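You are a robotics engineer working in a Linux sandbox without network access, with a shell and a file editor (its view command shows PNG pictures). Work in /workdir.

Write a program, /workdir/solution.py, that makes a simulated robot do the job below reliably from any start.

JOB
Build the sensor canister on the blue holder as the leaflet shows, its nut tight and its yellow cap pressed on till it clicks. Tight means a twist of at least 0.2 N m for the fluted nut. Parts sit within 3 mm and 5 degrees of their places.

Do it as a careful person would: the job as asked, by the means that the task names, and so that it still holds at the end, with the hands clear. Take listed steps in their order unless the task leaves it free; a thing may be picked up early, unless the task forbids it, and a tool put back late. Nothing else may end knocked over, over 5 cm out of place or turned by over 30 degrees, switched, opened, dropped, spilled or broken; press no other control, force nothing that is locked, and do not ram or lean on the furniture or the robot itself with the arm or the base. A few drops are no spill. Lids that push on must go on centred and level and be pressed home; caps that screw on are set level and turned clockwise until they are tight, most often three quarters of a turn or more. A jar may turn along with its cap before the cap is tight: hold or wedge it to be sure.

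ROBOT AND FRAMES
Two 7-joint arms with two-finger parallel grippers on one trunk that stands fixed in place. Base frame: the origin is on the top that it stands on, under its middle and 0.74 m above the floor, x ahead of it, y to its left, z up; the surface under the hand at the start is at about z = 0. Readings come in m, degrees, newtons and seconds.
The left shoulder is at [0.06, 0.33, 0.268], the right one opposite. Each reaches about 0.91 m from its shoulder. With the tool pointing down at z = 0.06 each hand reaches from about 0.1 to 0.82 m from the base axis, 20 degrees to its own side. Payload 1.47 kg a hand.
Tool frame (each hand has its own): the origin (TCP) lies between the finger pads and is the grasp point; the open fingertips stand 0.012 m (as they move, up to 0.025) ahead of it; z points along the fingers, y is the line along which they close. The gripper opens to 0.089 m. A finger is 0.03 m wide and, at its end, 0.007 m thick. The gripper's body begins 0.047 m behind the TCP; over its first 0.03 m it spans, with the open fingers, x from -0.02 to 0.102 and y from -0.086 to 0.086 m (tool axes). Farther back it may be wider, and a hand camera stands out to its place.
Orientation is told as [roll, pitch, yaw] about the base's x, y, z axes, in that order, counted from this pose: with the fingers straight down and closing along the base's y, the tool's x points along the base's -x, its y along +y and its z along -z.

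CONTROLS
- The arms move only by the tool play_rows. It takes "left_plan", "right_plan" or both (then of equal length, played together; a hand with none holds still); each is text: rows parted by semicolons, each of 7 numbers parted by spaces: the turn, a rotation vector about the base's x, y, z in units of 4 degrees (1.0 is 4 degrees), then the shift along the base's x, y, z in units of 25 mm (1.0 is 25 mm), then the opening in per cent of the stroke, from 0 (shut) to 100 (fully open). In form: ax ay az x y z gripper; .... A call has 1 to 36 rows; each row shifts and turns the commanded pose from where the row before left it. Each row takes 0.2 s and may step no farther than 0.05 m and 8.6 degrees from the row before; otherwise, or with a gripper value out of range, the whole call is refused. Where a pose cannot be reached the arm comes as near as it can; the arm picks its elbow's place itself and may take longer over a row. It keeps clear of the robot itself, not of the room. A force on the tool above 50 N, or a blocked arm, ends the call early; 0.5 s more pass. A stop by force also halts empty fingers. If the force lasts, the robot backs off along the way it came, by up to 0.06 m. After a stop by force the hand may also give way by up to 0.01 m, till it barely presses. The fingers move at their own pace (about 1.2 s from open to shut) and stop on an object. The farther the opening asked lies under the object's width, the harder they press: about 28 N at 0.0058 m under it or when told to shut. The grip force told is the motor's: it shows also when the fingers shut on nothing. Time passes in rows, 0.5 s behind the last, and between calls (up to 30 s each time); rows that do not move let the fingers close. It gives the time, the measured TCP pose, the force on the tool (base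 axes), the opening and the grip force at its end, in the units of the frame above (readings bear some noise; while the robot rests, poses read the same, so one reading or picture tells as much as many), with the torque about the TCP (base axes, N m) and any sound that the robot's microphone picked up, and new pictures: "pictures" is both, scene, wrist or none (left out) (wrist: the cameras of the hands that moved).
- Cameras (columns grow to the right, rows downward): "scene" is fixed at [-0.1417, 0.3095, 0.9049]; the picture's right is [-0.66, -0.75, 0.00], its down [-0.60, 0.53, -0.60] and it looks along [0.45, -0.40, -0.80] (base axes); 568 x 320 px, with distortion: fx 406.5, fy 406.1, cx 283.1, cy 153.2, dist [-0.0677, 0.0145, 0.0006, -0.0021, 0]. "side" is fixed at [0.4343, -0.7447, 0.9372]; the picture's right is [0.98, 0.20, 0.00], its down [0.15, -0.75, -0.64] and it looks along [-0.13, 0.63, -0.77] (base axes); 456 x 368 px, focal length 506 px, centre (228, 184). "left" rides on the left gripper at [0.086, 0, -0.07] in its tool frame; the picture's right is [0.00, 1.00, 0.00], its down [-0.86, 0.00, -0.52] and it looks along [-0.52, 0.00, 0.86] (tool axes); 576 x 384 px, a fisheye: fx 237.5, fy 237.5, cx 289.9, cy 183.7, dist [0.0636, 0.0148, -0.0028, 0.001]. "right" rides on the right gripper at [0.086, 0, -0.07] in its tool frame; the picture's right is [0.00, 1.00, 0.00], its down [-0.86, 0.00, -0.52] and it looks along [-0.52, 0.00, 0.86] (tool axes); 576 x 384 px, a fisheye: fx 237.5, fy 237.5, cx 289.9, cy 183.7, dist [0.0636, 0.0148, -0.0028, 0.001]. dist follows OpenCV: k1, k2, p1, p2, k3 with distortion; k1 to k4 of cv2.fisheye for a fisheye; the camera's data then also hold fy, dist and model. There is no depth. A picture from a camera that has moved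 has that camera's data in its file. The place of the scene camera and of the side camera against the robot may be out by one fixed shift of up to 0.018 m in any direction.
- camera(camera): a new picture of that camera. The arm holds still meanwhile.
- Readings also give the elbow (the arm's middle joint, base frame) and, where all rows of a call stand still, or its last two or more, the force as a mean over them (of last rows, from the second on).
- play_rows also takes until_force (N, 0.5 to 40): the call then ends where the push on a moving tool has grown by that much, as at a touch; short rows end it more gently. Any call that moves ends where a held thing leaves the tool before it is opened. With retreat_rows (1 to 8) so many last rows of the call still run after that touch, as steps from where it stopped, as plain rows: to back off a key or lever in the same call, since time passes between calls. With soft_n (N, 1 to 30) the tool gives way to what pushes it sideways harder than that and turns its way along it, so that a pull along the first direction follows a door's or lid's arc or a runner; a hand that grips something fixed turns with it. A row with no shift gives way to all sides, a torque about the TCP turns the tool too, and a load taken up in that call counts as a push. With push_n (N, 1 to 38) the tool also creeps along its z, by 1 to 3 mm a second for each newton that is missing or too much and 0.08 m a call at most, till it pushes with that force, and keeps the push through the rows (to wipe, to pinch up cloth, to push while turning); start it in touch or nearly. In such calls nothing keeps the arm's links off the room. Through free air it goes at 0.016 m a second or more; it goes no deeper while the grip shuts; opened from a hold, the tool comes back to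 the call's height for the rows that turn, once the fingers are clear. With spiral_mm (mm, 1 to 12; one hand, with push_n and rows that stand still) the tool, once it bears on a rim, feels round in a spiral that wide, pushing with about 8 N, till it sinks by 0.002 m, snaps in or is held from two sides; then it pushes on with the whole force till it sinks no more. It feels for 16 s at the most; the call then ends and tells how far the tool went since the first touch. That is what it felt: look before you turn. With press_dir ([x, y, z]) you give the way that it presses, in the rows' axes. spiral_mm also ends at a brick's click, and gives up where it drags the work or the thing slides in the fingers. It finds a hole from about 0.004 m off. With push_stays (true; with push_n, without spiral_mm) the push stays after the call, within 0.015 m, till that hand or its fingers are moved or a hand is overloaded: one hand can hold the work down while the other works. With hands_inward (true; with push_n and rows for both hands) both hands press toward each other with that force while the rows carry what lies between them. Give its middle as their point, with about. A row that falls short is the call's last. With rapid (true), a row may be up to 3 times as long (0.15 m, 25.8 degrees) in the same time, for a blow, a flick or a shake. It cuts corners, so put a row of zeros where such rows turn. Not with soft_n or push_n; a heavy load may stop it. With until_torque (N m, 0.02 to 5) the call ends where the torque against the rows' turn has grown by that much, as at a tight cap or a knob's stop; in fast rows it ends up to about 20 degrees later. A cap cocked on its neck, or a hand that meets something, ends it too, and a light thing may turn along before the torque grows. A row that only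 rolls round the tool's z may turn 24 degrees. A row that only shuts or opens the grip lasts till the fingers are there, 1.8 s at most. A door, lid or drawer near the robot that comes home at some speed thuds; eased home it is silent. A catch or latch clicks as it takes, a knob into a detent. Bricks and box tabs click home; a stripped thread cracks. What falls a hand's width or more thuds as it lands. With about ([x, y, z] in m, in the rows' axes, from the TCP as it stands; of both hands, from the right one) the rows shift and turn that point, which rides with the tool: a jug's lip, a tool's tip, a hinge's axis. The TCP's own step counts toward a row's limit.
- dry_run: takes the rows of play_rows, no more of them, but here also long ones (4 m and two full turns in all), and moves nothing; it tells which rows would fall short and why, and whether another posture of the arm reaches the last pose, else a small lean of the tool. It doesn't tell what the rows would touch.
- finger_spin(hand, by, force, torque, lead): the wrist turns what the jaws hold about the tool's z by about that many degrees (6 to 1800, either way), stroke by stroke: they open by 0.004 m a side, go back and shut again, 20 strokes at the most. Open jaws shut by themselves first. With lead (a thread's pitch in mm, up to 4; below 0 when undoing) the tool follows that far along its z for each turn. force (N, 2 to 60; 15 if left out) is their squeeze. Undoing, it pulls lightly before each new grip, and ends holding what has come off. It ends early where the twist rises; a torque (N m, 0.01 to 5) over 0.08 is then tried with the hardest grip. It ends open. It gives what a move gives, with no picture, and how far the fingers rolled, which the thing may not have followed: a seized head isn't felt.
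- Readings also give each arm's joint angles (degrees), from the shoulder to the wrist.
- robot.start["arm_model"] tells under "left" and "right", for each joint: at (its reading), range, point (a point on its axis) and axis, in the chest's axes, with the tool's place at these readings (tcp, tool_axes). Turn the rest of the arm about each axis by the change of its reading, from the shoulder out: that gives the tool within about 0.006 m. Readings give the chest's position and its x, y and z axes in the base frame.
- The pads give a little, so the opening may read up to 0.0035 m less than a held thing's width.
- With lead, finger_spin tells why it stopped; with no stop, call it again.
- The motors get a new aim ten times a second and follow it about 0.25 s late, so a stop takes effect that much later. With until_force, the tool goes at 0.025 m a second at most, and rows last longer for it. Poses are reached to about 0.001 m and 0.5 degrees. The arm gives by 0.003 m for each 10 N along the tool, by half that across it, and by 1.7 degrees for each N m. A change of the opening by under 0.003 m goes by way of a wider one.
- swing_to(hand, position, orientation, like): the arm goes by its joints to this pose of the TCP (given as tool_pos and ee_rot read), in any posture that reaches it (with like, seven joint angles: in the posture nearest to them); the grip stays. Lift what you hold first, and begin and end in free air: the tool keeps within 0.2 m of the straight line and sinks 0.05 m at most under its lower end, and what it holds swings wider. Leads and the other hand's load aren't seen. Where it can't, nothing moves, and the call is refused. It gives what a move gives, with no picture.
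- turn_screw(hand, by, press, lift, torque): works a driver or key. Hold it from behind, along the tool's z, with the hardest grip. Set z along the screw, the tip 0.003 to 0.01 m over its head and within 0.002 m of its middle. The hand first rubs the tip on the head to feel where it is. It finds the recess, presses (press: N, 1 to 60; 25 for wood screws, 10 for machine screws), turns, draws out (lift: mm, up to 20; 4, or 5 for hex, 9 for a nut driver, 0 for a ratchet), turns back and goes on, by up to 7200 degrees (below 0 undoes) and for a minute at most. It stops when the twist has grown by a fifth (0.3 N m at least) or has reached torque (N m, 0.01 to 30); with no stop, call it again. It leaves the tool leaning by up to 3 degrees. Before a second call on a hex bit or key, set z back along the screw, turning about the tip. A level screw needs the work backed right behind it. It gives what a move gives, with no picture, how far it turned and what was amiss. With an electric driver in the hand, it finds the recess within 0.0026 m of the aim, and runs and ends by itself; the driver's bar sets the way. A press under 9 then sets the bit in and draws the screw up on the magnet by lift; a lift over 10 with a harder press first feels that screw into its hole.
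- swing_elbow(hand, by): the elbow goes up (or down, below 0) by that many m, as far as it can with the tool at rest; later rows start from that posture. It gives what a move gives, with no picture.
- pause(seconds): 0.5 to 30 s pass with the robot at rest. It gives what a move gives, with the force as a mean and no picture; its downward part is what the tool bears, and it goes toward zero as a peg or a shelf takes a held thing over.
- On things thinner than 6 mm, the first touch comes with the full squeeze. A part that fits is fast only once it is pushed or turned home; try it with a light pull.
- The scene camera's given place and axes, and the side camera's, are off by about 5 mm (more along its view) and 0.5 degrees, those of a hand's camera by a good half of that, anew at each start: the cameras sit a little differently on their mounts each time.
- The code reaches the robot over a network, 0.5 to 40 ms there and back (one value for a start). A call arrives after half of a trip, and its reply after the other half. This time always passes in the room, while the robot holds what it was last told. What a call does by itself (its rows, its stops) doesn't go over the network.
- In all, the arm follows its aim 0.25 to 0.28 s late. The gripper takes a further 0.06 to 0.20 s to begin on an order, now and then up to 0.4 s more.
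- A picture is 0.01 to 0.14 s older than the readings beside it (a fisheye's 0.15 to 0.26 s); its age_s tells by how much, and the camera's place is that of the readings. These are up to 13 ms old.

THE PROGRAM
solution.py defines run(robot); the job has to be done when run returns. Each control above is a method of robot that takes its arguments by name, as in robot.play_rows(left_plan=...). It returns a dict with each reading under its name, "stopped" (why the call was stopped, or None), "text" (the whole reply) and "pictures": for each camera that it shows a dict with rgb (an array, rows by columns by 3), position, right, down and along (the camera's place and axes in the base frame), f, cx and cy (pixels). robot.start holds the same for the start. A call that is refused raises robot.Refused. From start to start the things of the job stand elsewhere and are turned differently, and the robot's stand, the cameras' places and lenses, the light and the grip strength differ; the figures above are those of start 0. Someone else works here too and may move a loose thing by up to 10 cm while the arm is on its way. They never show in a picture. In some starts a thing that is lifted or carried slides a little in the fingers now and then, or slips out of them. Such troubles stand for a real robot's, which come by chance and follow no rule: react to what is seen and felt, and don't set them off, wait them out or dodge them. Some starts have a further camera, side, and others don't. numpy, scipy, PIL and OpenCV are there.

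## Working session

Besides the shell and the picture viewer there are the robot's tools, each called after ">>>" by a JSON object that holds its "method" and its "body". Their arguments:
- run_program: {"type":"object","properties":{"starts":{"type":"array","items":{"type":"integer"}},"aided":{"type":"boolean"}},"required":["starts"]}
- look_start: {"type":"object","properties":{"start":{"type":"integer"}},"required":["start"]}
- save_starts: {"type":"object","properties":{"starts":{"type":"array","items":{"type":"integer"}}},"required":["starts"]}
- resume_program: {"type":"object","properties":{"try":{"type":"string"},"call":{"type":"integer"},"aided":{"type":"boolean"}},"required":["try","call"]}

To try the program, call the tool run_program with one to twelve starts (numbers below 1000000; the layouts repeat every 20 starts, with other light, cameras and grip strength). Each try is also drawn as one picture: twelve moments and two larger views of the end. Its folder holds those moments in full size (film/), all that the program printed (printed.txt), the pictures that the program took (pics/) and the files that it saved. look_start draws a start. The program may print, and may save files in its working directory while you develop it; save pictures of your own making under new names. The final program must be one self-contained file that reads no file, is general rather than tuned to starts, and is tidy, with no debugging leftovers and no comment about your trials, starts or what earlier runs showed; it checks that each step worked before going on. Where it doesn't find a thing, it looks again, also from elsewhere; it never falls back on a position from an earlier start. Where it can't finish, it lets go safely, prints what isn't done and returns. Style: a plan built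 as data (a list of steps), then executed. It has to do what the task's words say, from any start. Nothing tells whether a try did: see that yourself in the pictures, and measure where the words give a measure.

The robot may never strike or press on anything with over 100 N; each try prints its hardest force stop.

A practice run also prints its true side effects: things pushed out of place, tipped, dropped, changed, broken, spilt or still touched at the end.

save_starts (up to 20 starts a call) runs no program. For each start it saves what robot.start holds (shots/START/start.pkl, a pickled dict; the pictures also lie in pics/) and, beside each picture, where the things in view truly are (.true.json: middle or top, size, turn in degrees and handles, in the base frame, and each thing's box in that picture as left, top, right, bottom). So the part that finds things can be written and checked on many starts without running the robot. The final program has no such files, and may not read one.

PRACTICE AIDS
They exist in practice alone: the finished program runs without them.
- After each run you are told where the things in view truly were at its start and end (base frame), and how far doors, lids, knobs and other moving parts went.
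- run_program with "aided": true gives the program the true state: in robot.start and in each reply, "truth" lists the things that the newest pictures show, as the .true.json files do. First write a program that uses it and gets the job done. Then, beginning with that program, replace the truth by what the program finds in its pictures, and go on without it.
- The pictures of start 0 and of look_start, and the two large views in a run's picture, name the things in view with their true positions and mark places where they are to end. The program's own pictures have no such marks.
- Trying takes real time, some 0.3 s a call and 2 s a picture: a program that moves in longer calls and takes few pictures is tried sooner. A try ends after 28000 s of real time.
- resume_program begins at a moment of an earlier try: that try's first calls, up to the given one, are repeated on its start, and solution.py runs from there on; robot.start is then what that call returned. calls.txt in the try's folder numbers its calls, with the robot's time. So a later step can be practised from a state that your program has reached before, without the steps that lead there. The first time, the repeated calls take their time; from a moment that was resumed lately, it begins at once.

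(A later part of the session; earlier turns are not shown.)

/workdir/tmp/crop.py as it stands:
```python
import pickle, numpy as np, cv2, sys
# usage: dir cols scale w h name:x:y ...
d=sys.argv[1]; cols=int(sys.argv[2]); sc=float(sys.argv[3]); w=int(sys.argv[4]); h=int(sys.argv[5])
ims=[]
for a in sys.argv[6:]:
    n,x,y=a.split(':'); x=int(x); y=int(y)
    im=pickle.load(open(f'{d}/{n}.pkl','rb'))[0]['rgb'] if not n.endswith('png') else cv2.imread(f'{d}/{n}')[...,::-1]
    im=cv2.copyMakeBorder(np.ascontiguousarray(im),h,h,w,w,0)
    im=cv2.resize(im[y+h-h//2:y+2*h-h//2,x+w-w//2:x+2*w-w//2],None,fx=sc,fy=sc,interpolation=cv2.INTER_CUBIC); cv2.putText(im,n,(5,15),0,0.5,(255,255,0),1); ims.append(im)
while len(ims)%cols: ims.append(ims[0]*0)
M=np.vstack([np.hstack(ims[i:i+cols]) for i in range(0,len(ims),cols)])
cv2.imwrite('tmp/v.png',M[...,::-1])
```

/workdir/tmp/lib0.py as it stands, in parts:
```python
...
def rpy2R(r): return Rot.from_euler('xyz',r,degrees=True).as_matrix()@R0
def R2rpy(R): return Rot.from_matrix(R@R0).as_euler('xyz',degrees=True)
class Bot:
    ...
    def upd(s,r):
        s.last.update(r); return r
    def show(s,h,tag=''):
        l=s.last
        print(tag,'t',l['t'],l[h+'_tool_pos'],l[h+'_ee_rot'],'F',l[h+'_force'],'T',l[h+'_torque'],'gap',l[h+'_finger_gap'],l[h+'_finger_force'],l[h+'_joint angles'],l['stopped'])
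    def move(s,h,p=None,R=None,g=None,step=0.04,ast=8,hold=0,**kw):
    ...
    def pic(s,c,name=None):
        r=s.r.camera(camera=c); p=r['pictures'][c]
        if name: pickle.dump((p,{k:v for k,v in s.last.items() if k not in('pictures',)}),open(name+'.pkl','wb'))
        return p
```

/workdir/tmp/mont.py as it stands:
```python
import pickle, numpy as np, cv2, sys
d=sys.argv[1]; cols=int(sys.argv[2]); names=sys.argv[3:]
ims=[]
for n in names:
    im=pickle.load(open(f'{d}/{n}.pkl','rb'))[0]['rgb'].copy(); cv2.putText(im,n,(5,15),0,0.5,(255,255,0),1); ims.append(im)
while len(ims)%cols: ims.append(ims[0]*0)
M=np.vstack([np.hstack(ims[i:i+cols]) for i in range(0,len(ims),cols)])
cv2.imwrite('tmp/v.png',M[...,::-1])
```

View /workdir/tmp/v.png

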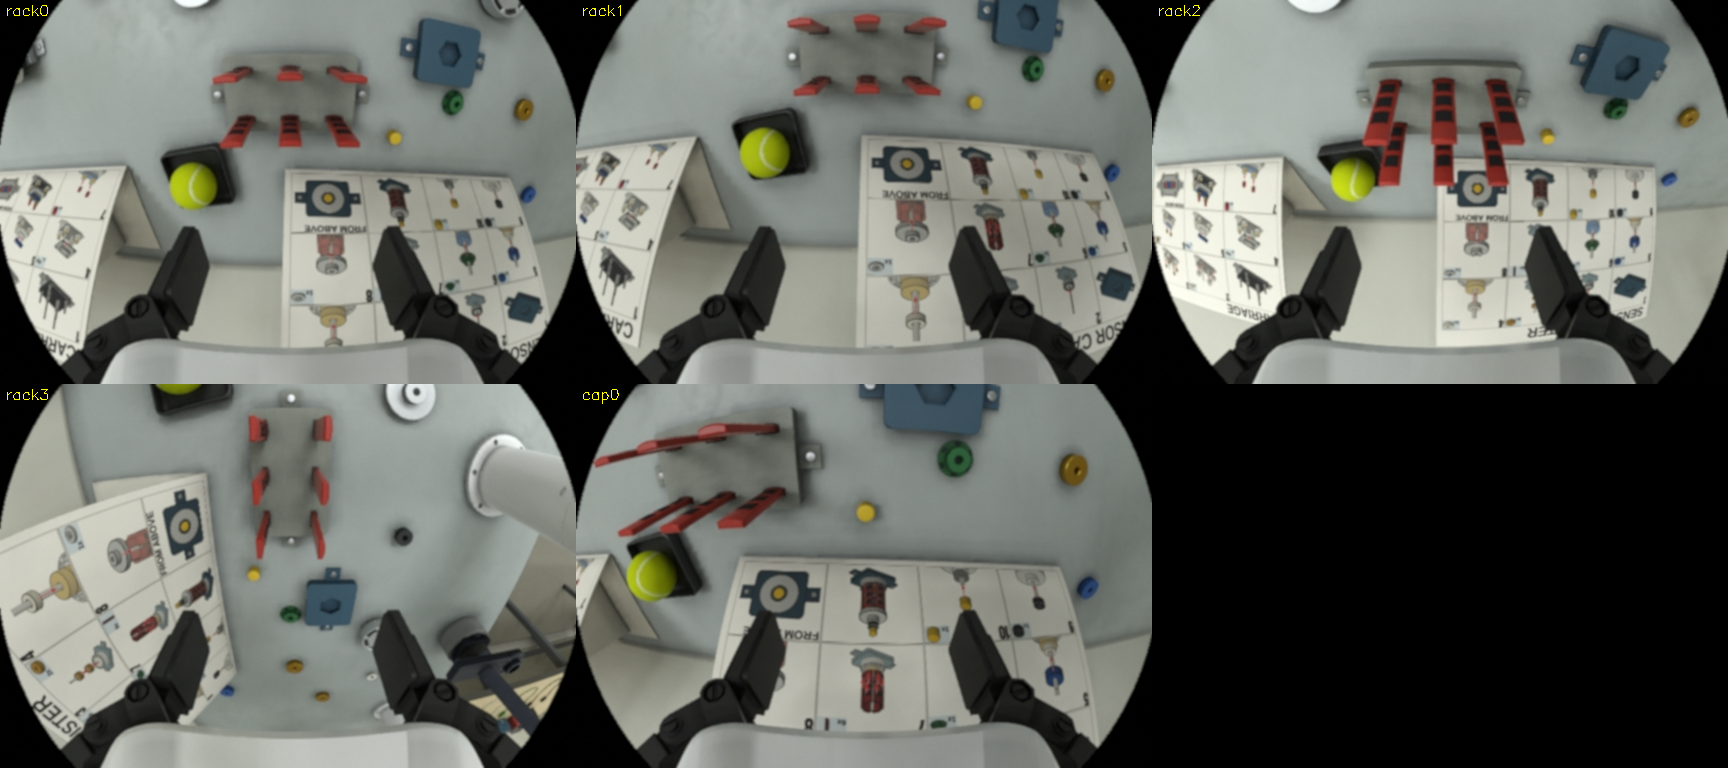

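View /workdir/runs/004_start2/film.png

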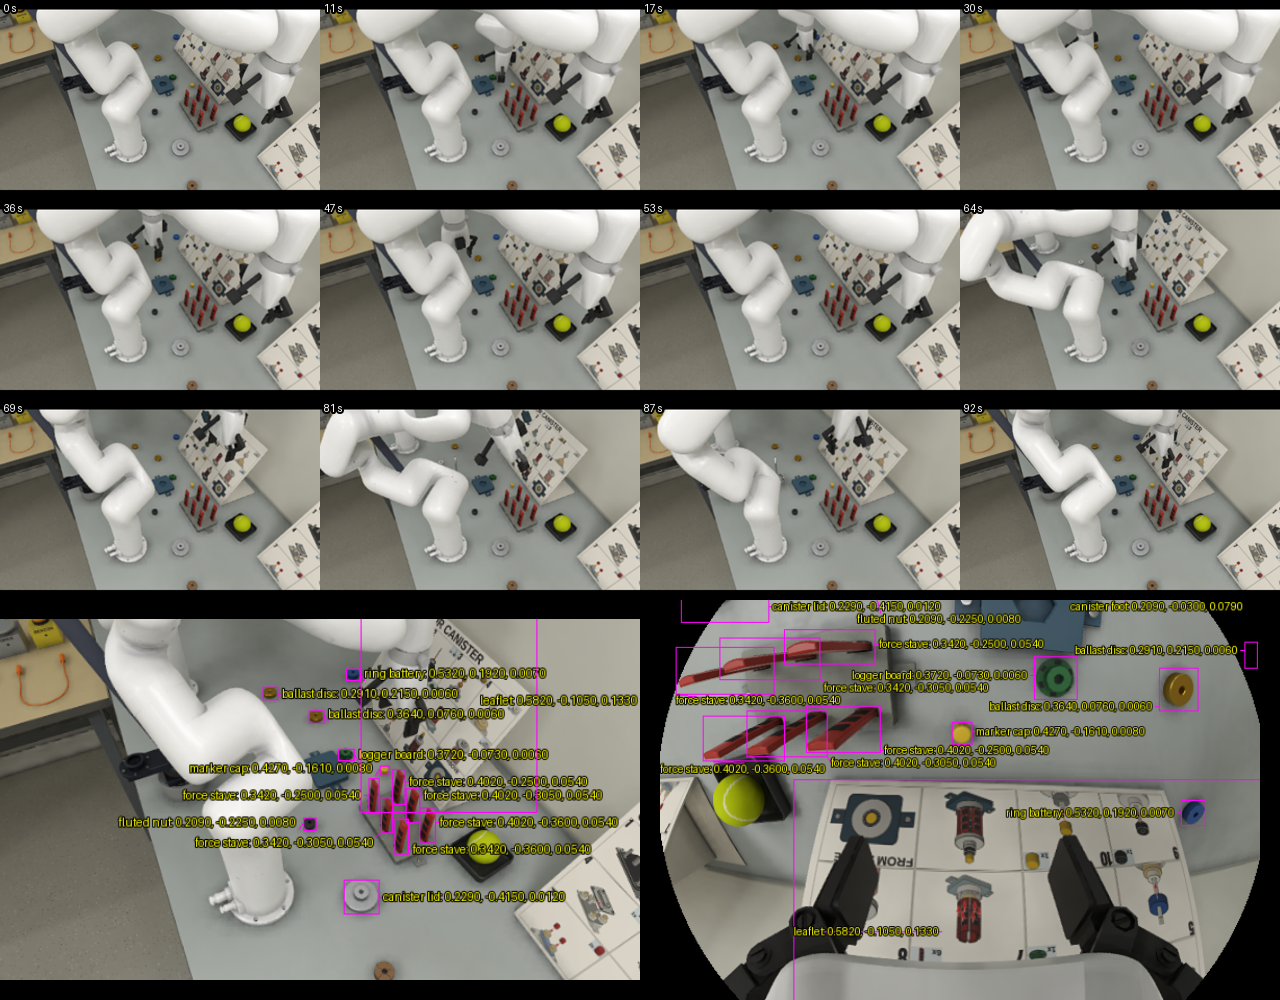

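```bash
cd /workdir
cat > tmp/kin.py <<'E'
class Kin:
    def __init__(s, m, chest):
        s.at=np.radians(m['at']); s.lim=np.radians(m['range']); s.pt=np.array(m['point'])+chest
        s.ax=np.array(m['axis']); s.ax/=np.linalg.norm(s.ax,axis=1)[:,None]
        s.tcp=np.array(m['tcp'])+chest; s.R=Rot.from_matrix(np.array(m['tool_axes']).T).as_matrix()
    def fk(s,q):
        R=np.eye(3); t=np.zeros(3); P=[];A=[]
        for i in range(7):
            P.append(R@s.pt[i]+t); A.append(R@s.ax[i])
            Ri=cv2.Rodrigues(s.ax[i]*(q[i]-s.at[i]))[0]
            t=t+R@(s.pt[i]-Ri@s.pt[i]); R=R@Ri
        return R@s.tcp+t,R@s.R,np.array(P),np.array(A)
    def ik(s,p,R,q0,free=(0,1,3,4,5,6)):
        q=np.array(q0,float); free=list(free)
        for _ in range(100):
            t,Rr,P,A=s.fk(q)
            e=np.r_[p-t,0.3*cv2.Rodrigues(R@Rr.T)[0].ravel()]
            if np.linalg.norm(e)<1e-5: break
            J=np.vstack([np.cross(A,t-P).T,0.3*A.T])[:,free]
            d=J.T@np.linalg.solve(J@J.T+1e-4*np.eye(6),e)
            q[free]+=d*min(1,0.4/np.abs(d).max())
        q[6]=(q[6]+np.pi)%(2*np.pi)-np.pi
        return q,np.linalg.norm(e)
    def natural(s,p,R):
        d=p-s.pt[0]; az=np.arctan2(d[1],d[0])*s.ax[0][2]
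        return s.ik(p,R,[az,0,0,1.9,0,1.2,0])
E
cat tmp/lib0.py tmp/kin.py > tmp/t.py; cat >> tmp/t.py <<'E'
s=pickle.load(open('shots/2/start.pkl','rb'))
np.set_printoptions(precision=4,suppress=True)
for h in ('left','right'):
    k=Kin(s['arm_model'][h],np.array([0,0,0.268]))
    t,R,P,A=k.fk(np.zeros(7)); print(t,R,P,A,sep='\n')
    for yaw in (0,90,180,-90):
        q,e=k.natural(np.array([0.3,-0.1,0.15]),rpy2R([0,0,yaw])); print(np.degrees(q),e)
k=Kin(s['arm_model']['left'],np.array([0,0,0.268]))
for n in 'hold0 hold1 board0 disc0 bat0 foot1 foot3'.split():
    p,l=pickle.load(open(f'runs/004_start2/{n}.pkl','rb'))
    t,R,_,_=k.fk(np.radians(l['left_joint angles'])); Rm=rpy2R(l['left_ee_rot'])
    print(t-l['left_tool_pos'], Rm.T@(p['position']-l['left_tool_pos']), Rm.T@p['along'], p['f'],p['cx'],p['cy'],p['dist'])
for n in range(20):
    s=pickle.load(open(f'shots/{n}/start.pkl','rb'))
    for h in ('left','right'):
        p=s['pictures'][h]; Rm=rpy2R(s[h+'_ee_rot'])
        if n<8:print(n,h,Rm.T@(p['position']-s[h+'_tool_pos']), Rm.T@p['along'],Rm.T@p['right'], p['f'],p['fy'],p['cx'],p['cy'],p['dist'],p['rgb'].shape)
E
python3 tmp/t.py
```

```text
[-0.041   0.33    1.1504]
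[[-1.      0.0001 -0.0001]
 [-0.0001 -1.      0.    ]
 [-0.0001  0.      1.    ]]
[[ 0.06    0.33    0.268 ]
 [ 0.06    0.33    0.268 ]
 [ 0.06    0.33    0.561 ]
 [ 0.1125  0.33    0.5611]
 [ 0.035   0.33    0.9036]
 [ 0.035   0.33    0.9036]
 [-0.041   0.33    1.0006]]
[[ 0.      0.     -1.    ]
 [-0.      1.      0.    ]
 [-0.      0.     -1.    ]
 [-0.      1.     -0.    ]
 [-0.0001  0.     -1.    ]
 [-0.0001  1.      0.    ]
 [ 0.     -0.     -1.    ]]
[  60.8326    9.4247    0.      118.9129   -0.0016   51.6613 -119.1633] 9.246115439231714e-08
[ 60.8317   9.4143   0.     118.926   -0.      51.6617 -29.1651] 6.1653546431250155e-06
[ 60.8382   9.4135   0.     118.9273   0.0045  51.6604  60.8386] 3.318124124238547e-06
[ 60.8389   9.4235   0.     118.9147   0.0035  51.6597 150.8397] 4.8724913677818e-07
[-0.0409 -0.33    1.1503]
[[-1.      0.0001  0.    ]
 [-0.0001 -1.     -0.    ]
 [ 0.     -0.      1.    ]]
[[ 0.06   -0.33    0.268 ]
 [ 0.06   -0.33    0.268 ]
 [ 0.0601 -0.33    0.561 ]
 [ 0.1126 -0.33    0.561 ]
 [ 0.0351 -0.33    0.9035]
 [ 0.0351 -0.33    0.9035]
 [-0.0409 -0.33    1.0005]]
[[ 0.      0.      1.    ]
 [-0.0001  1.      0.    ]
 [ 0.0001 -0.      1.    ]
 [-0.0001  1.      0.    ]
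 [-0.     -0.      1.    ]
 [-0.0001  1.      0.    ]
 [ 0.     -0.      1.    ]]
[  43.768   -20.6308    0.      151.2176   -0.0025   49.4121 -136.2321] 1.4537042712548844e-06
[ 43.7754 -20.6309   0.     151.2178  -0.0029  49.4121 133.7756] 1.1079823279423089e-06
[ 43.7754 -20.6402   0.     151.2257  -0.0032  49.4131  43.776 ] 2.3499719837593405e-08
[ 43.7679 -20.6399   0.     151.2255  -0.0028  49.4132 -46.232 ] 8.137673972530045e-08
[0.0002 0.0001 0.0003] [ 0.0852  0.     -0.0699] [-0.5195  0.0002  0.8545] 237.5 289.9 183.7 [ 0.0636  0.0148 -0.0028  0.001 ]
[-0.0005 -0.0002  0.0005] [ 0.0857  0.0005 -0.0697] [-0.5194  0.0001  0.8546] 237.5 289.9 183.7 [ 0.0636  0.0148 -0.0028  0.001 ]
[ 0.0001 -0.0002  0.0001] [ 0.0854  0.0004 -0.0699] [-0.5189  0.0015  0.8548] 237.5 289.9 183.7 [ 0.0636  0.0148 -0.0028  0.001 ]
[-0.0002 -0.0003  0.0001] [ 0.0854  0.0003 -0.0698] [-0.5193  0.0008  0.8546] 237.5 289.9 183.7 [ 0.0636  0.0148 -0.0028  0.001 ]
[-0.0007  0.0001 -0.0005] [ 0.0856  0.0001 -0.0696] [-0.519   0.0008  0.8548] 237.5 289.9 183.7 [ 0.0636  0.0148 -0.0028  0.001 ]
[ 0.0001 -0.0004  0.0004] [ 0.0866  0.0009 -0.0701] [-0.5167  0.0013  0.8562] 237.5 289.9 183.7 [ 0.0636  0.0148 -0.0028  0.001 ]
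[0.0004 0.0002 0.0001] [ 0.0863  0.001  -0.0703] [-0.5162  0.0003  0.8565] 237.5 289.9 183.7 [ 0.0636  0.0148 -0.0028  0.001 ]
0 left [ 0.0871 -0.0006 -0.0698] [-0.5178  0.0006  0.8555] [ 0.0006  1.     -0.0003] 237.5 237.5 289.9 183.7 [ 0.0636  0.0148 -0.0028  0.001 ] (384, 576, 3)
0 right [ 0.0864 -0.0001 -0.0698] [-0.5178  0.0005  0.8555] [ 0.0003  1.     -0.0004] 237.5 237.5 289.9 183.7 [ 0.0636  0.0148 -0.0028  0.001 ] (384, 576, 3)
1 left [ 0.0857 -0.0009 -0.0701] [-0.516   0.001   0.8566] [ 0.0011  1.     -0.0004] 237.5 237.5 289.9 183.7 [ 0.0636  0.0148 -0.0028  0.001 ] (384, 576, 3)
1 right [ 0.0861  0.0001 -0.07  ] [-0.5165  0.0014  0.8563] [ 0.0016  1.     -0.0007] 237.5 237.5 289.9 183.7 [ 0.0636  0.0148 -0.0028  0.001 ] (384, 576, 3)
2 left [ 0.0851  0.0004 -0.0697] [-0.5194  0.0003  0.8545] [-0.001   1.     -0.0009] 237.5 237.5 289.9 183.7 [ 0.0636  0.0148 -0.0028  0.001 ] (384, 576, 3)
2 right [ 0.0862  0.0001 -0.0701] [-0.5194  0.001   0.8545] [ 0.0006  1.     -0.0008] 237.5 237.5 289.9 183.7 [ 0.0636  0.0148 -0.0028  0.001 ] (384, 576, 3)
3 left [ 0.0855 -0.0002 -0.0697] [-0.5165 -0.0009  0.8562] [-0.0019  1.     -0.0002] 237.5 237.5 289.9 183.7 [ 0.0636  0.0148 -0.0028  0.001 ] (384, 576, 3)
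3 right [ 0.0861 -0.0001 -0.07  ] [-0.5163 -0.0009  0.8564] [-0.0018  1.     -0.0001] 237.5 237.5 289.9 183.7 [ 0.0636  0.0148 -0.0028  0.001 ] (384, 576, 3)
4 left [ 0.0861  0.0006 -0.0697] [-0.5185  0.      0.8551] [0.0008 1.     0.0005] 237.5 237.5 289.9 183.7 [ 0.0636  0.0148 -0.0028  0.001 ] (384, 576, 3)
4 right [ 0.0864  0.0003 -0.0697] [-0.5173 -0.0003  0.8558] [0.0015 1.     0.0012] 237.5 237.5 289.9 183.7 [ 0.0636  0.0148 -0.0028  0.001 ] (384, 576, 3)
5 left [ 0.0867 -0.0008 -0.0701] [-0.5157  0.0006  0.8567] [-0.0001  1.     -0.0008] 237.5 237.5 289.9 183.7 [ 0.0636  0.0148 -0.0028  0.001 ] (384, 576, 3)
5 right [ 0.0861 -0.0002 -0.0697] [-0.516   0.0003  0.8566] [-0.0007  1.     -0.0008] 237.5 237.5 289.9 183.7 [ 0.0636  0.0148 -0.0028  0.001 ] (384, 576, 3)
6 left [ 0.0879  0.0008 -0.0687] [-0.5173 -0.0005  0.8558] [-0.001   1.      0.0001] 237.5 237.5 289.9 183.7 [ 0.0636  0.0148 -0.0028  0.001 ] (384, 576, 3)
6 right [ 0.0862  0.     -0.0696] [-0.5173 -0.001   0.8558] [-0.0024  1.     -0.0004] 237.5 237.5 289.9 183.7 [ 0.0636  0.0148 -0.0028  0.001 ] (384, 576, 3)
7 left [ 0.0868 -0.0006 -0.0697] [-0.5161 -0.0003  0.8565] [-0.0009  1.     -0.0002] 237.5 237.5 289.9 183.7 [ 0.0636  0.0148 -0.0028  0.001 ] (384, 576, 3)
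7 right [ 0.086  0.    -0.07 ] [-0.5158 -0.0005  0.8567] [-0.0008  1.      0.0001] 237.5 237.5 289.9 183.7 [ 0.0636  0.0148 -0.0028  0.001 ] (384, 576, 3)
```

```bash
cd /workdir; cat tmp/lib0.py tmp/kin.py > solution.py; cat >> solution.py <<'E'
CAM=np.array([0.086,0,-0.07])
def run(robot):
    b=Bot(robot)
    K={h:Kin(robot.start['arm_model'][h],np.array([0,0,0.268])) for h in ('left','right')}
    def swing(h,p,R):
        q,e=K[h].natural(np.array(p),R)
        try:
            r=b.upd(robot.swing_to(hand=h,position=[float(v) for v in p],orientation=[float(v) for v in R2rpy(R)],like=[float(v) for v in np.degrees(q)]))
        except robot.Refused as ex:
            print('refused',ex); return False
        b.cmd[h]=(np.array(p),R); b.show(h,'swing %s %s'%(np.round(p,4),np.degrees(q).round(1)))
        if b.n==0: print(r['text']); b.n=1
        return True
    def Rz(a): return Rot.from_euler('z',a,degrees=True).as_matrix()
    def view(h,name,tgt,yaw,tilt,dist,ang,side=0):
        R=Rz(yaw)@rpy2R([0,tilt,0])
        a=np.radians(31.2+ang)
        d=R@np.array([-np.sin(a),np.tan(np.radians(side)),np.cos(a)]); d/=np.linalg.norm(d)
        p=np.array(tgt)-d*dist-R@CAM
        if swing(h,p,R):
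            b.move(h,hold=2); b.show(h); b.pic(h,name)
    H=[0.35,-0.05,0.016]
    print(robot.dry_run(right_plan='0 0 0 -6 -2 -8 100;0 0 0 -4 0 0 100;0 0 0 0 0 4 100')['text'])
    print(robot.dry_run(right_plan='0 0 0 0 0 1 100'))
    swing('right',[0.35,-0.45,0.3],rpy2R([0,0,0]))
    for h in ('left','right'):
        for i,(yaw,tilt,dist,ang,side) in enumerate([(0,0,.2,-15,0),(45,0,.17,-15,20),(90,0,.2,-15,0),(135,0,.17,-15,-20),(180,0,.22,-25,0),(-135,0,.2,-15,0),(-90,0,.2,-15,0),(-90,0,.14,-15,0),(-90,0,.35,-10,10),(-90,-20,.2,-5,0),(90,-20,.2,-5,-25),(90,0,.14,-15,0)]):
            view(h,'%s%d'%(h[0],i),H,yaw,tilt,dist,ang,side)
        swing(h,[0.35,0.45 if h=='left' else -0.45,0.35],rpy2R([0,0,0]))
    G=[0.33,0.10,0.33]
    swing('left',G,rpy2R([0,0,90]))
    view('right','g90_100',[G[0],G[1],G[2]+0.04],90,-65,0.24,-6)
    for g in (45,8,0):
        b.move('left',g=g,hold=8); b.show('left'); b.pic('right','g90_%d'%g)
    b.move('left',g=8,hold=8)
    for yaw in (135,180,-90):
        swing('left',G,rpy2R([0,0,yaw])); b.pic('right','g%d_8'%yaw)
E
```

```text
(no output)
```

>>> {"method": "run_program", "body": {"starts": [4], "aided": true}}

```text
start 4: the program ran to its end; ended at 117 s after 94 calls; force stops 0; side effects: none; picture: runs/005_start4/film.png
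truly, at the start (base frame, m): canister foot middle [0.384, 0.285, 0.079], turned -74.0 degrees; ballast disc middle [0.094, 0.117, 0.006], turned 170.0 degrees; ballast disc middle [0.367, 0.068, 0.006], turned -42.0 degrees; nylon spacer middle [0.357, 0.134, 0.005], turned 160.0 degrees; ring battery middle [0.26, -0.077, 0.007], turned -148.0 degrees; logger board middle [0.22, 0.021, 0.006], turned 33.0 degrees; force stave middle [0.392, -0.2, 0.054], turned -90.0 degrees; force stave middle [0.392, -0.255, 0.054], turned -90.0 degrees; force stave middle [0.392, -0.31, 0.054], turned -90.0 degrees; force stave middle [0.452, -0.2, 0.054], turned -90.0 degrees; force stave middle [0.452, -0.255, 0.054], turned -90.0 degrees; force stave middle [0.452, -0.31, 0.054], turned -90.0 degrees; canister lid middle [0.436, -0.05, 0.012], turned 66.0 degrees; fluted nut middle [0.342, -0.158, 0.008], turned 136.0 degrees; marker cap middle [0.324, -0.342, 0.008], turned 147.0 degrees; leaflet middle [0.619, -0.111, 0.133], turned -91.0 degrees
truly, at the end (base frame, m): canister foot middle [0.384, 0.285, 0.079], turned -74.0 degrees; ballast disc middle [0.094, 0.117, 0.006], turned 170.0 degrees; ballast disc middle [0.367, 0.068, 0.006], turned -42.0 degrees; nylon spacer middle [0.357, 0.134, 0.005], turned 160.0 degrees; ring battery middle [0.26, -0.077, 0.007], turned -148.0 degrees; logger board middle [0.22, 0.021, 0.006], turned 33.0 degrees; force stave middle [0.392, -0.2, 0.054], turned -90.0 degrees; force stave middle [0.392, -0.255, 0.054], turned -90.0 degrees; force stave middle [0.392, -0.31, 0.054], turned -90.0 degrees; force stave middle [0.452, -0.2, 0.054], turned -90.0 degrees; force stave middle [0.452, -0.255, 0.054], turned -90.0 degrees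; force stave middle [0.452, -0.31, 0.054], turned -90.0 degrees; canister lid middle [0.436, -0.05, 0.012], turned 66.0 degrees; fluted nut middle [0.342, -0.158, 0.008], turned 136.0 degrees; marker cap middle [0.324, -0.342, 0.008], turned 147.0 degrees; leaflet middle [0.619, -0.111, 0.133], turned -91.0 degrees
.1053] [-0.3, -20.0, 90.2] F [0.7, 0.0, 0.3] T [0.0, 0.04, 0.0] gap 0.089 0.1 [46.2, -23.4, 1.7, 166.8, 34.0, 25.2, 108.2] None
swing [ 0.35   -0.0031  0.0804] [ 48.4   7.6   0.  134.8  -0.   37.6 138.4] t 88.3 [0.3501, -0.0027, 0.08] [0.0, 0.1, 90.1] F [0.1, -0.5, 0.6] T [0.01, -0.02, -0.01] gap 0.089 0.0 [45.6, 7.7, 2.9, 134.8, -0.7, 37.6, 138.9] None
 t 89.4 [0.3503, -0.0032, 0.0805] [0.0, 0.0, 90.1] F [0.2, -0.8, 0.2] T [-0.03, -0.02, 0.01] gap 0.089 0.2 [45.5, 7.6, 2.9, 134.9, -0.6, 37.5, 138.8] None
swing [ 0.35 -0.45  0.35] [-22.5 -31.7   0.  126.   -0.   85.8 157.5] t 91.6 [0.3498, -0.451, 0.3497] [-0.1, -0.1, -0.1] F [0.3, -0.2, 0.0] T [0.02, -0.01, 0.0] gap 0.089 0.1 [-23.9, -31.8, 0.9, 126.1, 0.5, 85.6, 157.0] None
swing [0.33 0.1  0.33] [ 40.4 -24.2   0.  123.7  -0.   80.5 -49.6] t 96.3 [0.3298, 0.1003, 0.3301] [0.0, -0.1, 90.0] F [-0.4, 0.5, -0.2] T [0.01, 0.02, 0.02] gap 0.0887 0.0 [41.6, -24.1, -0.8, 123.6, -0.4, 80.6, -49.2] None
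swing [ 0.33   -0.0402  0.4175] [ 19.4 -39.4   0.  142.3  68.   67.2  85.9] t 98.5 [0.3298, -0.0406, 0.4175] [0.3, -64.8, 89.6] F [0.2, 0.7, -0.1] T [-0.01, -0.02, -0.03] gap 0.089 0.0 [18.1, -39.5, 0.9, 142.2, 68.3, 67.8, 86.0] None
 t 99.6 [0.3296, -0.0405, 0.4174] [0.4, -64.8, 89.4] F [-0.3, -0.5, 0.6] T [-0.02, 0.01, -0.02] gap 0.089 0.1 [18.1, -39.5, 0.9, 142.3, 68.4, 67.8, 86.1] None
 t 102.8 [0.3299, 0.1005, 0.3299] [0.0, -0.1, 90.0] F [0.1, -0.6, 0.6] T [0.01, 0.02, 0.01] gap 0.0398 0.0 [41.5, -24.1, -0.9, 123.7, -0.4, 80.5, -49.2] None
 t 105.8 [0.3299, 0.1005, 0.3299] [0.0, -0.1, 90.0] F [0.0, -0.3, -0.2] T [-0.02, -0.01, 0.0] gap 0.0064 0.0 [41.5, -24.1, -0.9, 123.7, -0.4, 80.5, -49.2] None
 t 108.3 [0.3299, 0.1005, 0.3298] [0.0, -0.1, 90.0] F [0.7, 0.0, -0.1] T [-0.01, -0.02, -0.01] gap 0.0002 18.2 [41.5, -24.1, -0.9, 123.7, -0.4, 80.5, -49.2] None
swing [0.33 0.1  0.33] [ 40.4 -24.2   0.  123.7  -0.   80.5  -4.6] t 112.8 [0.33, 0.1005, 0.3296] [-0.1, -0.1, 135.0] F [-0.2, 0.8, -0.6] T [-0.01, 0.0, 0.0] gap 0.0082 0.0 [39.7, -24.1, 0.6, 123.6, 0.2, 80.6, -4.8] None
swing [0.33 0.1  0.33] [ 40.4 -24.2   0.  123.7  -0.   80.5  40.4] t 114.4 [0.3299, 0.1004, 0.3299] [0.0, -0.1, -179.9] F [0.1, -0.4, -0.6] T [0.01, -0.04, 0.03] gap 0.0082 0.0 [38.3, -24.1, 1.6, 123.6, 0.7, 80.6, 39.8] None
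swing [0.33 0.1  0.33] [ 40.4 -24.1   0.  123.6  -0.   80.5 130.4] t 116.9 [0.33, 0.1003, 0.3305] [0.0, -0.1, -90.0] F [0.0, 0.0, 1.0] T [-0.03, 0.02, 0.02] gap 0.0082 0.0 [40.3, -24.3, 0.0, 123.7, 0.1, 80.5, 130.3] None
```

```bash
cd /workdir; head -c 3000 runs/005_start4/printed.txt | cut -c1-400; grep refused runs/005_start4/printed.txt;  python3 tmp/crop.py runs/005_start4 3 2 280 300 g90_100:288:150 g90_45:288:150 g90_8:288:150 g135_8:288:150 g180_8:288:150 g-90_8:288:150
```

```text
right hand would fall short: row 2, 3 (row 2: the arm would meet the robot's body; short by 0.025 m and 0.0 degrees; no clear posture reaches the last pose from here; it does with the tool turned by [-15.0, 0.0, 0.0] degrees about the base axes)
{'stopped': None, 'text': 'every row is in reach', 'every row is in reach': '', 'truth': [{'name': 'canister foot', 'centre': [0.384, 0.285, 0.079], 'size': [0.066, 0.066, 0.157], 'yaw': -74.0, 'tilt': 0, 'foot_top_z': [0.0, 0.157]}, {'name': 'ballast disc', 'centre': [0.094, 0.117, 0.006], 'size': [0.036, 0.036, 0.012], 'yaw': 170.0, 'tilt': 0, 'foot_top_z': [0.0, 0.012]}, {'name': 'ballast disc'
swing [ 0.35 -0.45  0.3 ] [-22.5 -32.5   0.  134.7  -0.   77.8 157.5] t 6.6 [0.3496, -0.4501, 0.3003] [-0.1, -0.1, 0.1] F [-0.7, 0.5, 0.9] T [-0.03, 0.0, -0.03] gap 0.089 0.0 [-23.4, -32.7, 0.7, 134.8, 0.4, 77.8, 157.0] None
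t: 6.6
left_tool_pos: [0.4516, 0.2158, 0.2534]
left_ee_rot: [0.0, 0.0, 0.0]
left_force: [0.5, 0.5, 0.0]
left_torque: [-0.02, -0.01, -0.02]
left_finger
```

View /workdir/tmp/v.png

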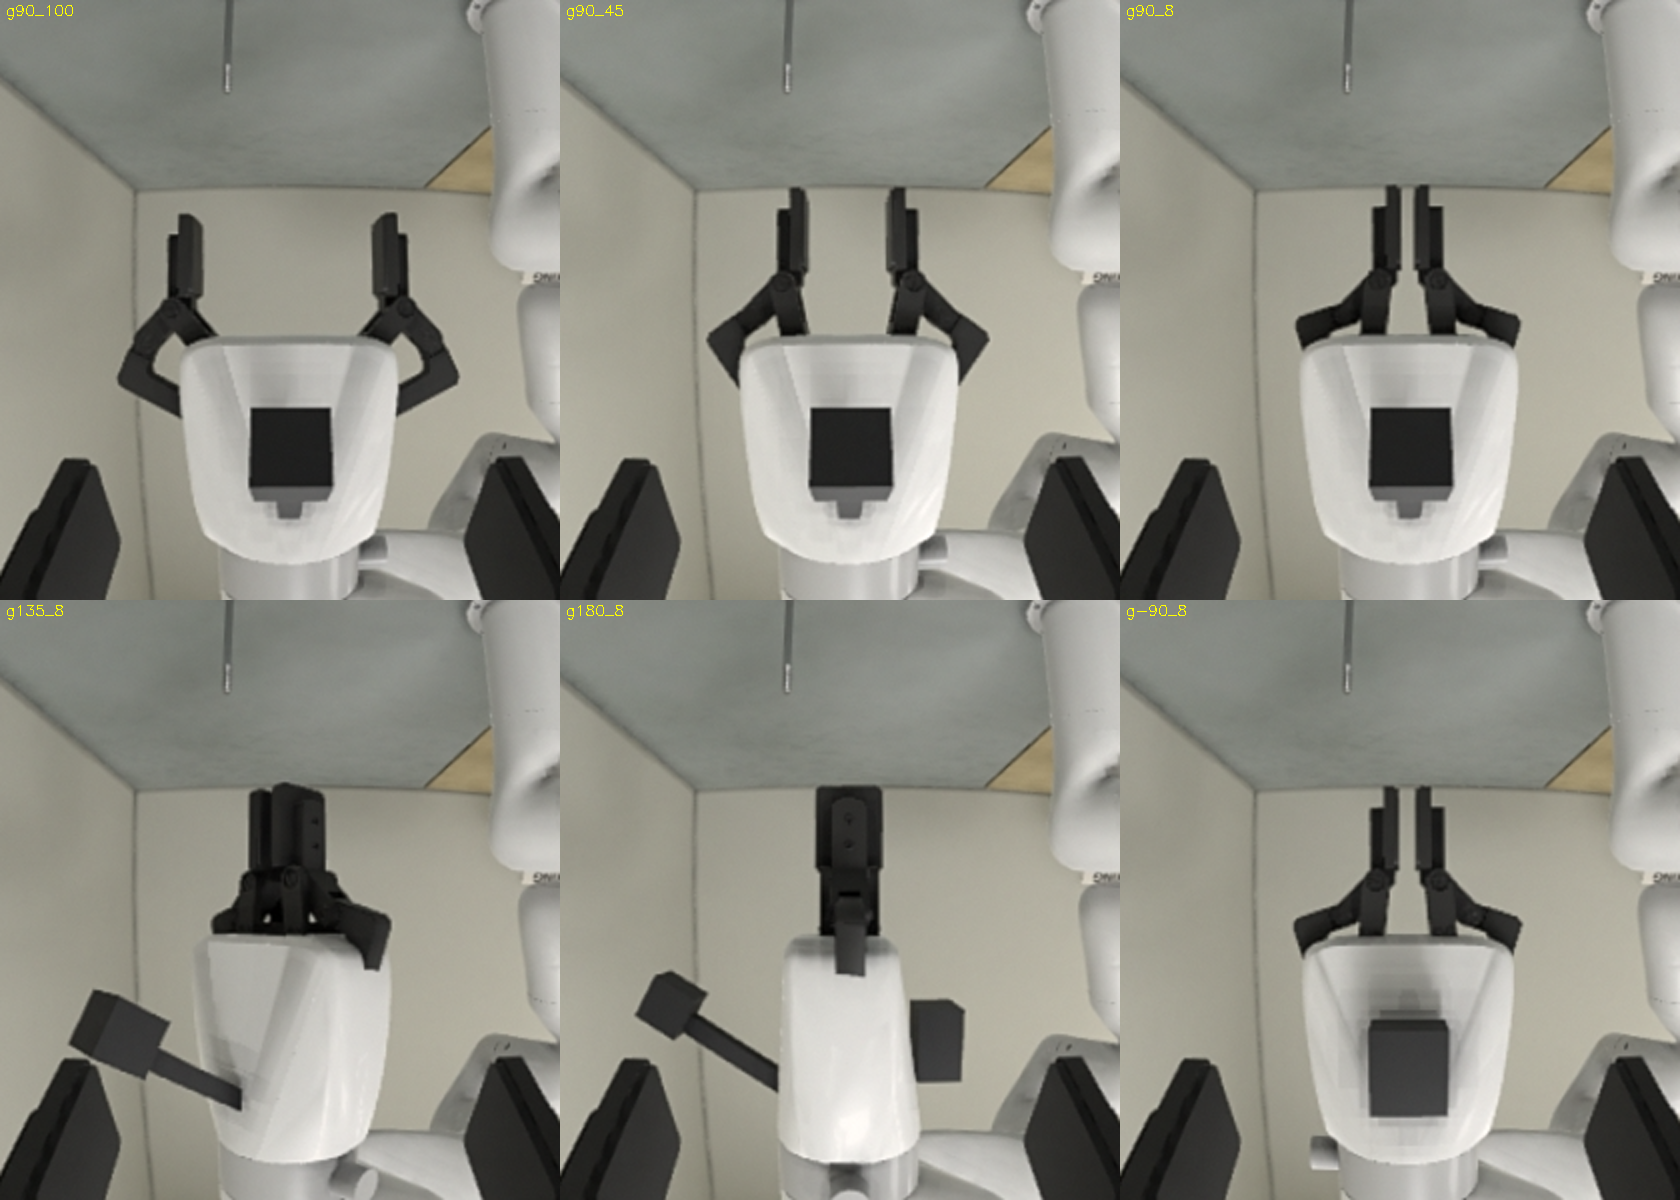

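```bash
cd /workdir; cat > tmp/cam0.py <<'E'
import numpy as np, cv2, pickle, json
from scipy.spatial.transform import Rotation as Rot
R0=np.diag([-1.,1,-1])
def rpy2R(r): return Rot.from_euler('xyz',r,degrees=True).as_matrix()@R0
def camR(p): return Rot.from_matrix(np.array([p['right'],p['down'],p['along']]).T).as_matrix()
def proj(p,X,R=None,c=None):
    R=camR(p) if R is None else R; c=p['position'] if c is None else c
    Y=(np.asarray(X)-c)@R; r=np.hypot(Y[...,0],Y[...,1])+1e-12; t=np.arctan2(r,Y[...,2]); k=p['dist']; t2=t*t
    td=t*(1+t2*(k[0]+t2*(k[1]+t2*(k[2]+t2*k[3]))))
    return np.stack([p['cx']+p['f']*td*Y[...,0]/r,p['cy']+p['fy']*td*Y[...,1]/r],-1)
def rect(p,o,u,v,us,vs,res=0.00025,grid=0.01,gain=1,R=None,c=None):
    a=np.arange(us[0],us[1],res); b=np.arange(vs[0],vs[1],res)
    X=np.array(o)+a[None,:,None]*np.array(u)+b[:,None,None]*np.array(v)
    m=proj(p,X,R,c).astype(np.float32)
    im=cv2.remap(p['rgb'],m[...,0],m[...,1],cv2.INTER_CUBIC)
    if gain!=1: im=(255*(im/255.)**(1/gain)).astype(np.uint8)
    if grid:
        ov=im.copy()
        for g in np.arange(np.ceil(us[0]/grid),us[1]/grid):
            x=int(round((g*grid-us[0])/res)); cv2.line(ov,(x,0),(x,9999),(255,0,0) if g==0 else (0,255,255)); cv2.putText(im,'%d'%round(g*grid*1000),(x+1,10),0,0.35,(255,255,0))
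        for g in np.arange(np.ceil(vs[0]/grid),vs[1]/grid):
            y=int(round((g*grid-vs[0])/res)); cv2.line(ov,(0,y),(9999,y),(255,0,0) if g==0 else (0,255,255)); cv2.putText(im,'%d'%round(g*grid*1000),(1,y-1),0,0.35,(255,255,0))
        im=cv2.addWeighted(im,0.75,ov,0.25,0)
    return im
def load(f): return pickle.load(open(f,'rb'))
def save(ims,cols=None,f='/workdir/tmp/v.png'):
    ims=list(ims); cols=cols or len(ims)
    H=max(i.shape[0] for i in ims); W=max(i.shape[1] for i in ims)
    ims=[cv2.copyMakeBorder(np.ascontiguousarray(i),0,H-i.shape[0],0,W-i.shape[1],0) for i in ims]
    while len(ims)%cols: ims.append(ims[0]*0)
    cv2.imwrite(f,np.vstack([np.hstack(ims[i:i+cols]) for i in range(0,len(ims),cols)])[...,::-1])
E
cat > tmp/t.py <<'E'
from cam0 import *
ims=[]
for n,ax in (('g90_8',1),('g180_8',0),('g90_45',1),('g90_100',1)):
    p,l=load(f'runs/005_start4/{n}.pkl'); R=rpy2R(l['left_ee_rot'])
    ims.append(rect(p,l['left_tool_pos'],R[:,ax],R[:,2],(-0.09,0.11),(-0.17 if len(ims)<2 else -0.09,0.035),gain=1.8))
save(ims,2)
E
python3 tmp/t.py
```

```text
(no output)
```

View /workdir/tmp/v.png

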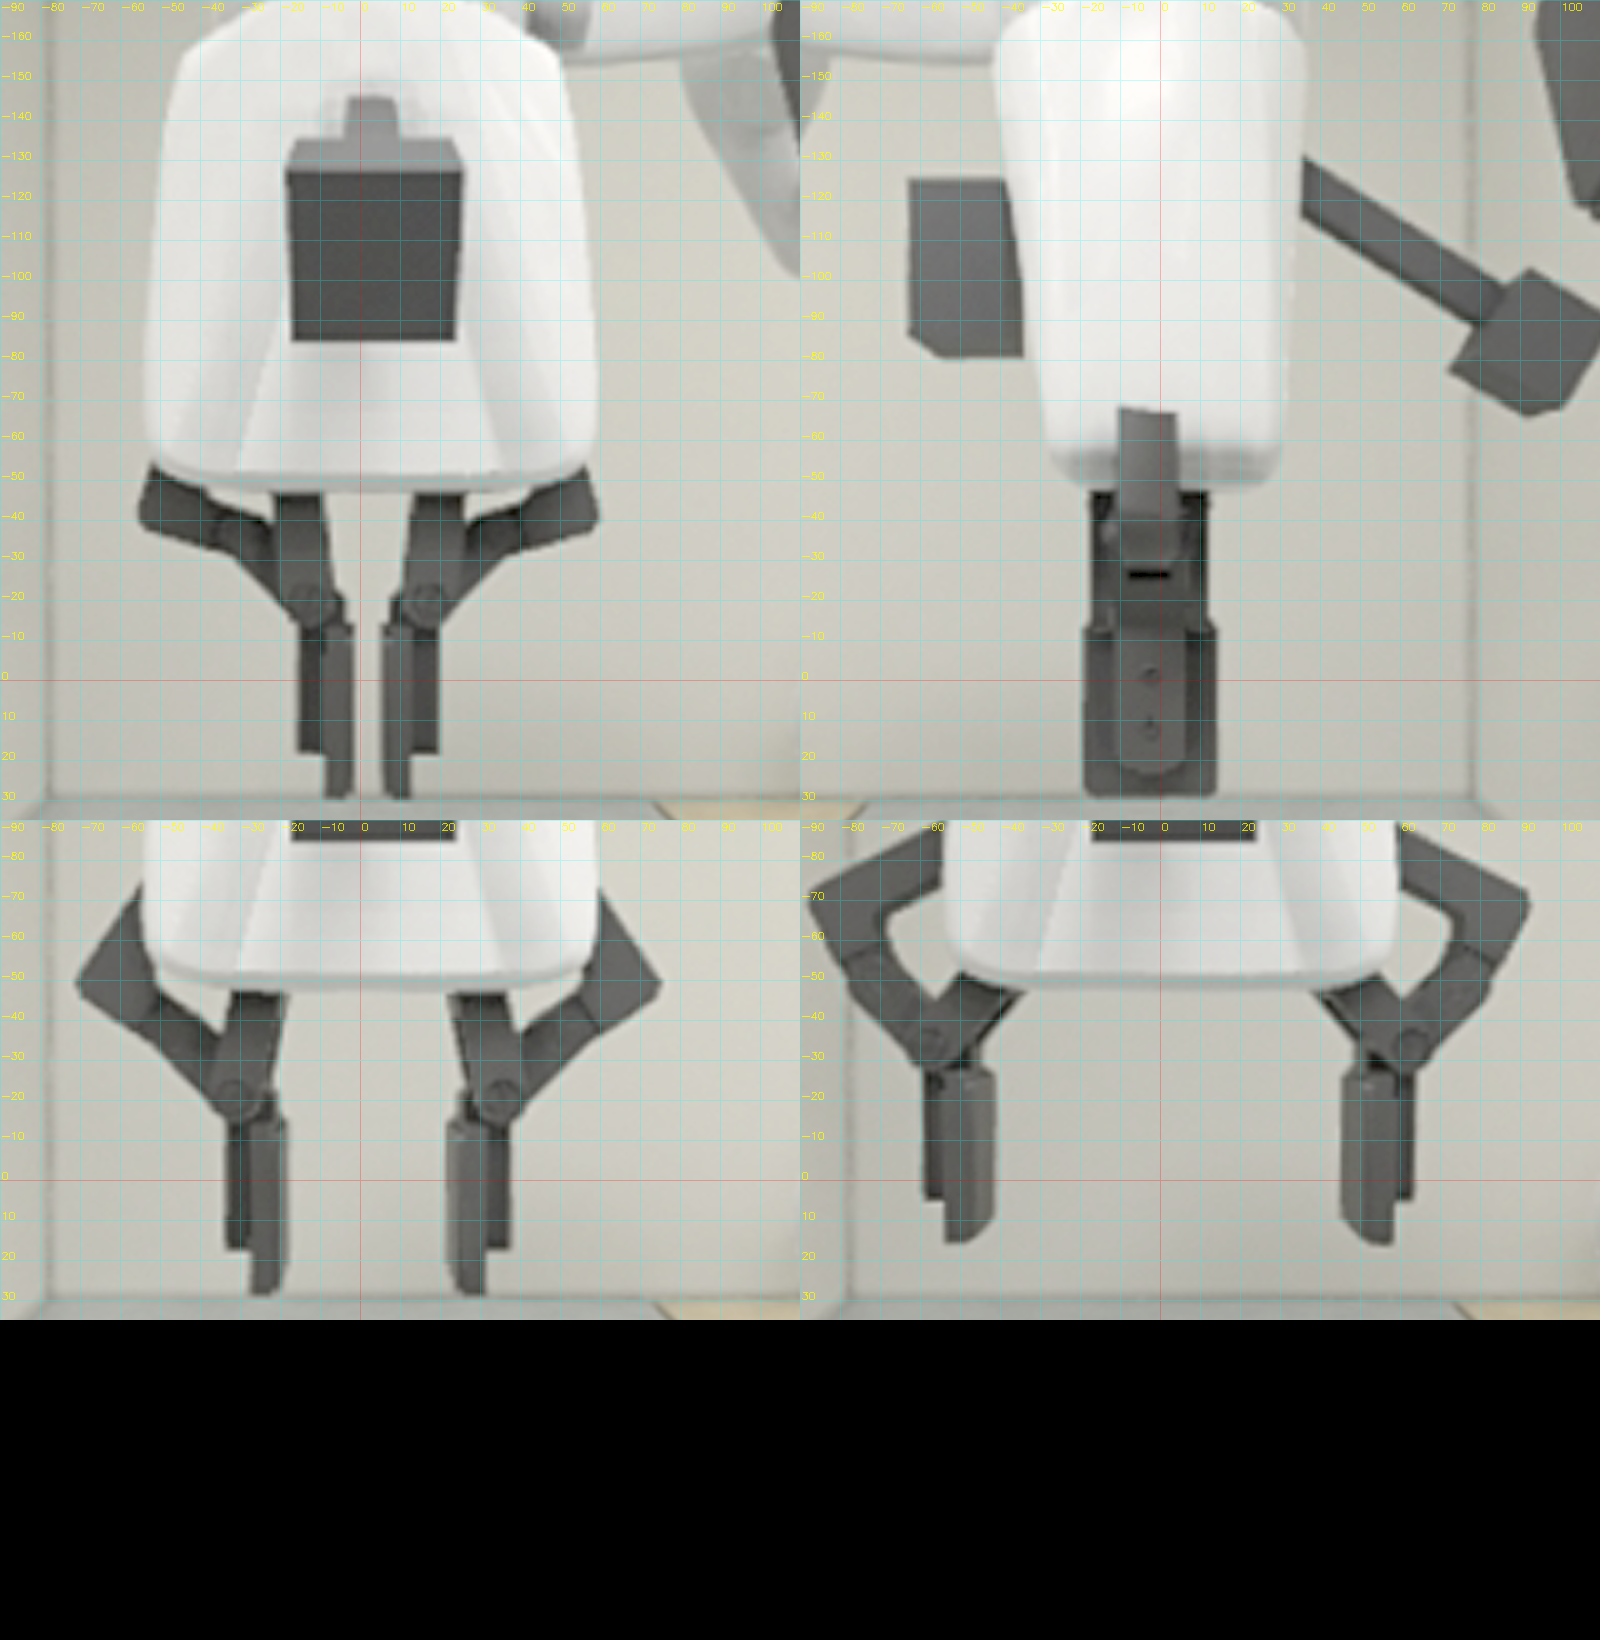

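```bash
cd /workdir
cat > tmp/t.py <<'E'
from cam0 import *
ims=[]
for n in 'l0 l2 l4 l7 l9 l11'.split():
    p,l=load(f'runs/005_start4/{n}.pkl')
    ims.append(rect(p,[0.35,-0.05,0.016],[0,1,0],[1,0,0],(-0.07,0.07),(-0.05,0.05),gain=1.5))
save(ims,3)
E
python3 tmp/t.py
```

```text
(no output)
```

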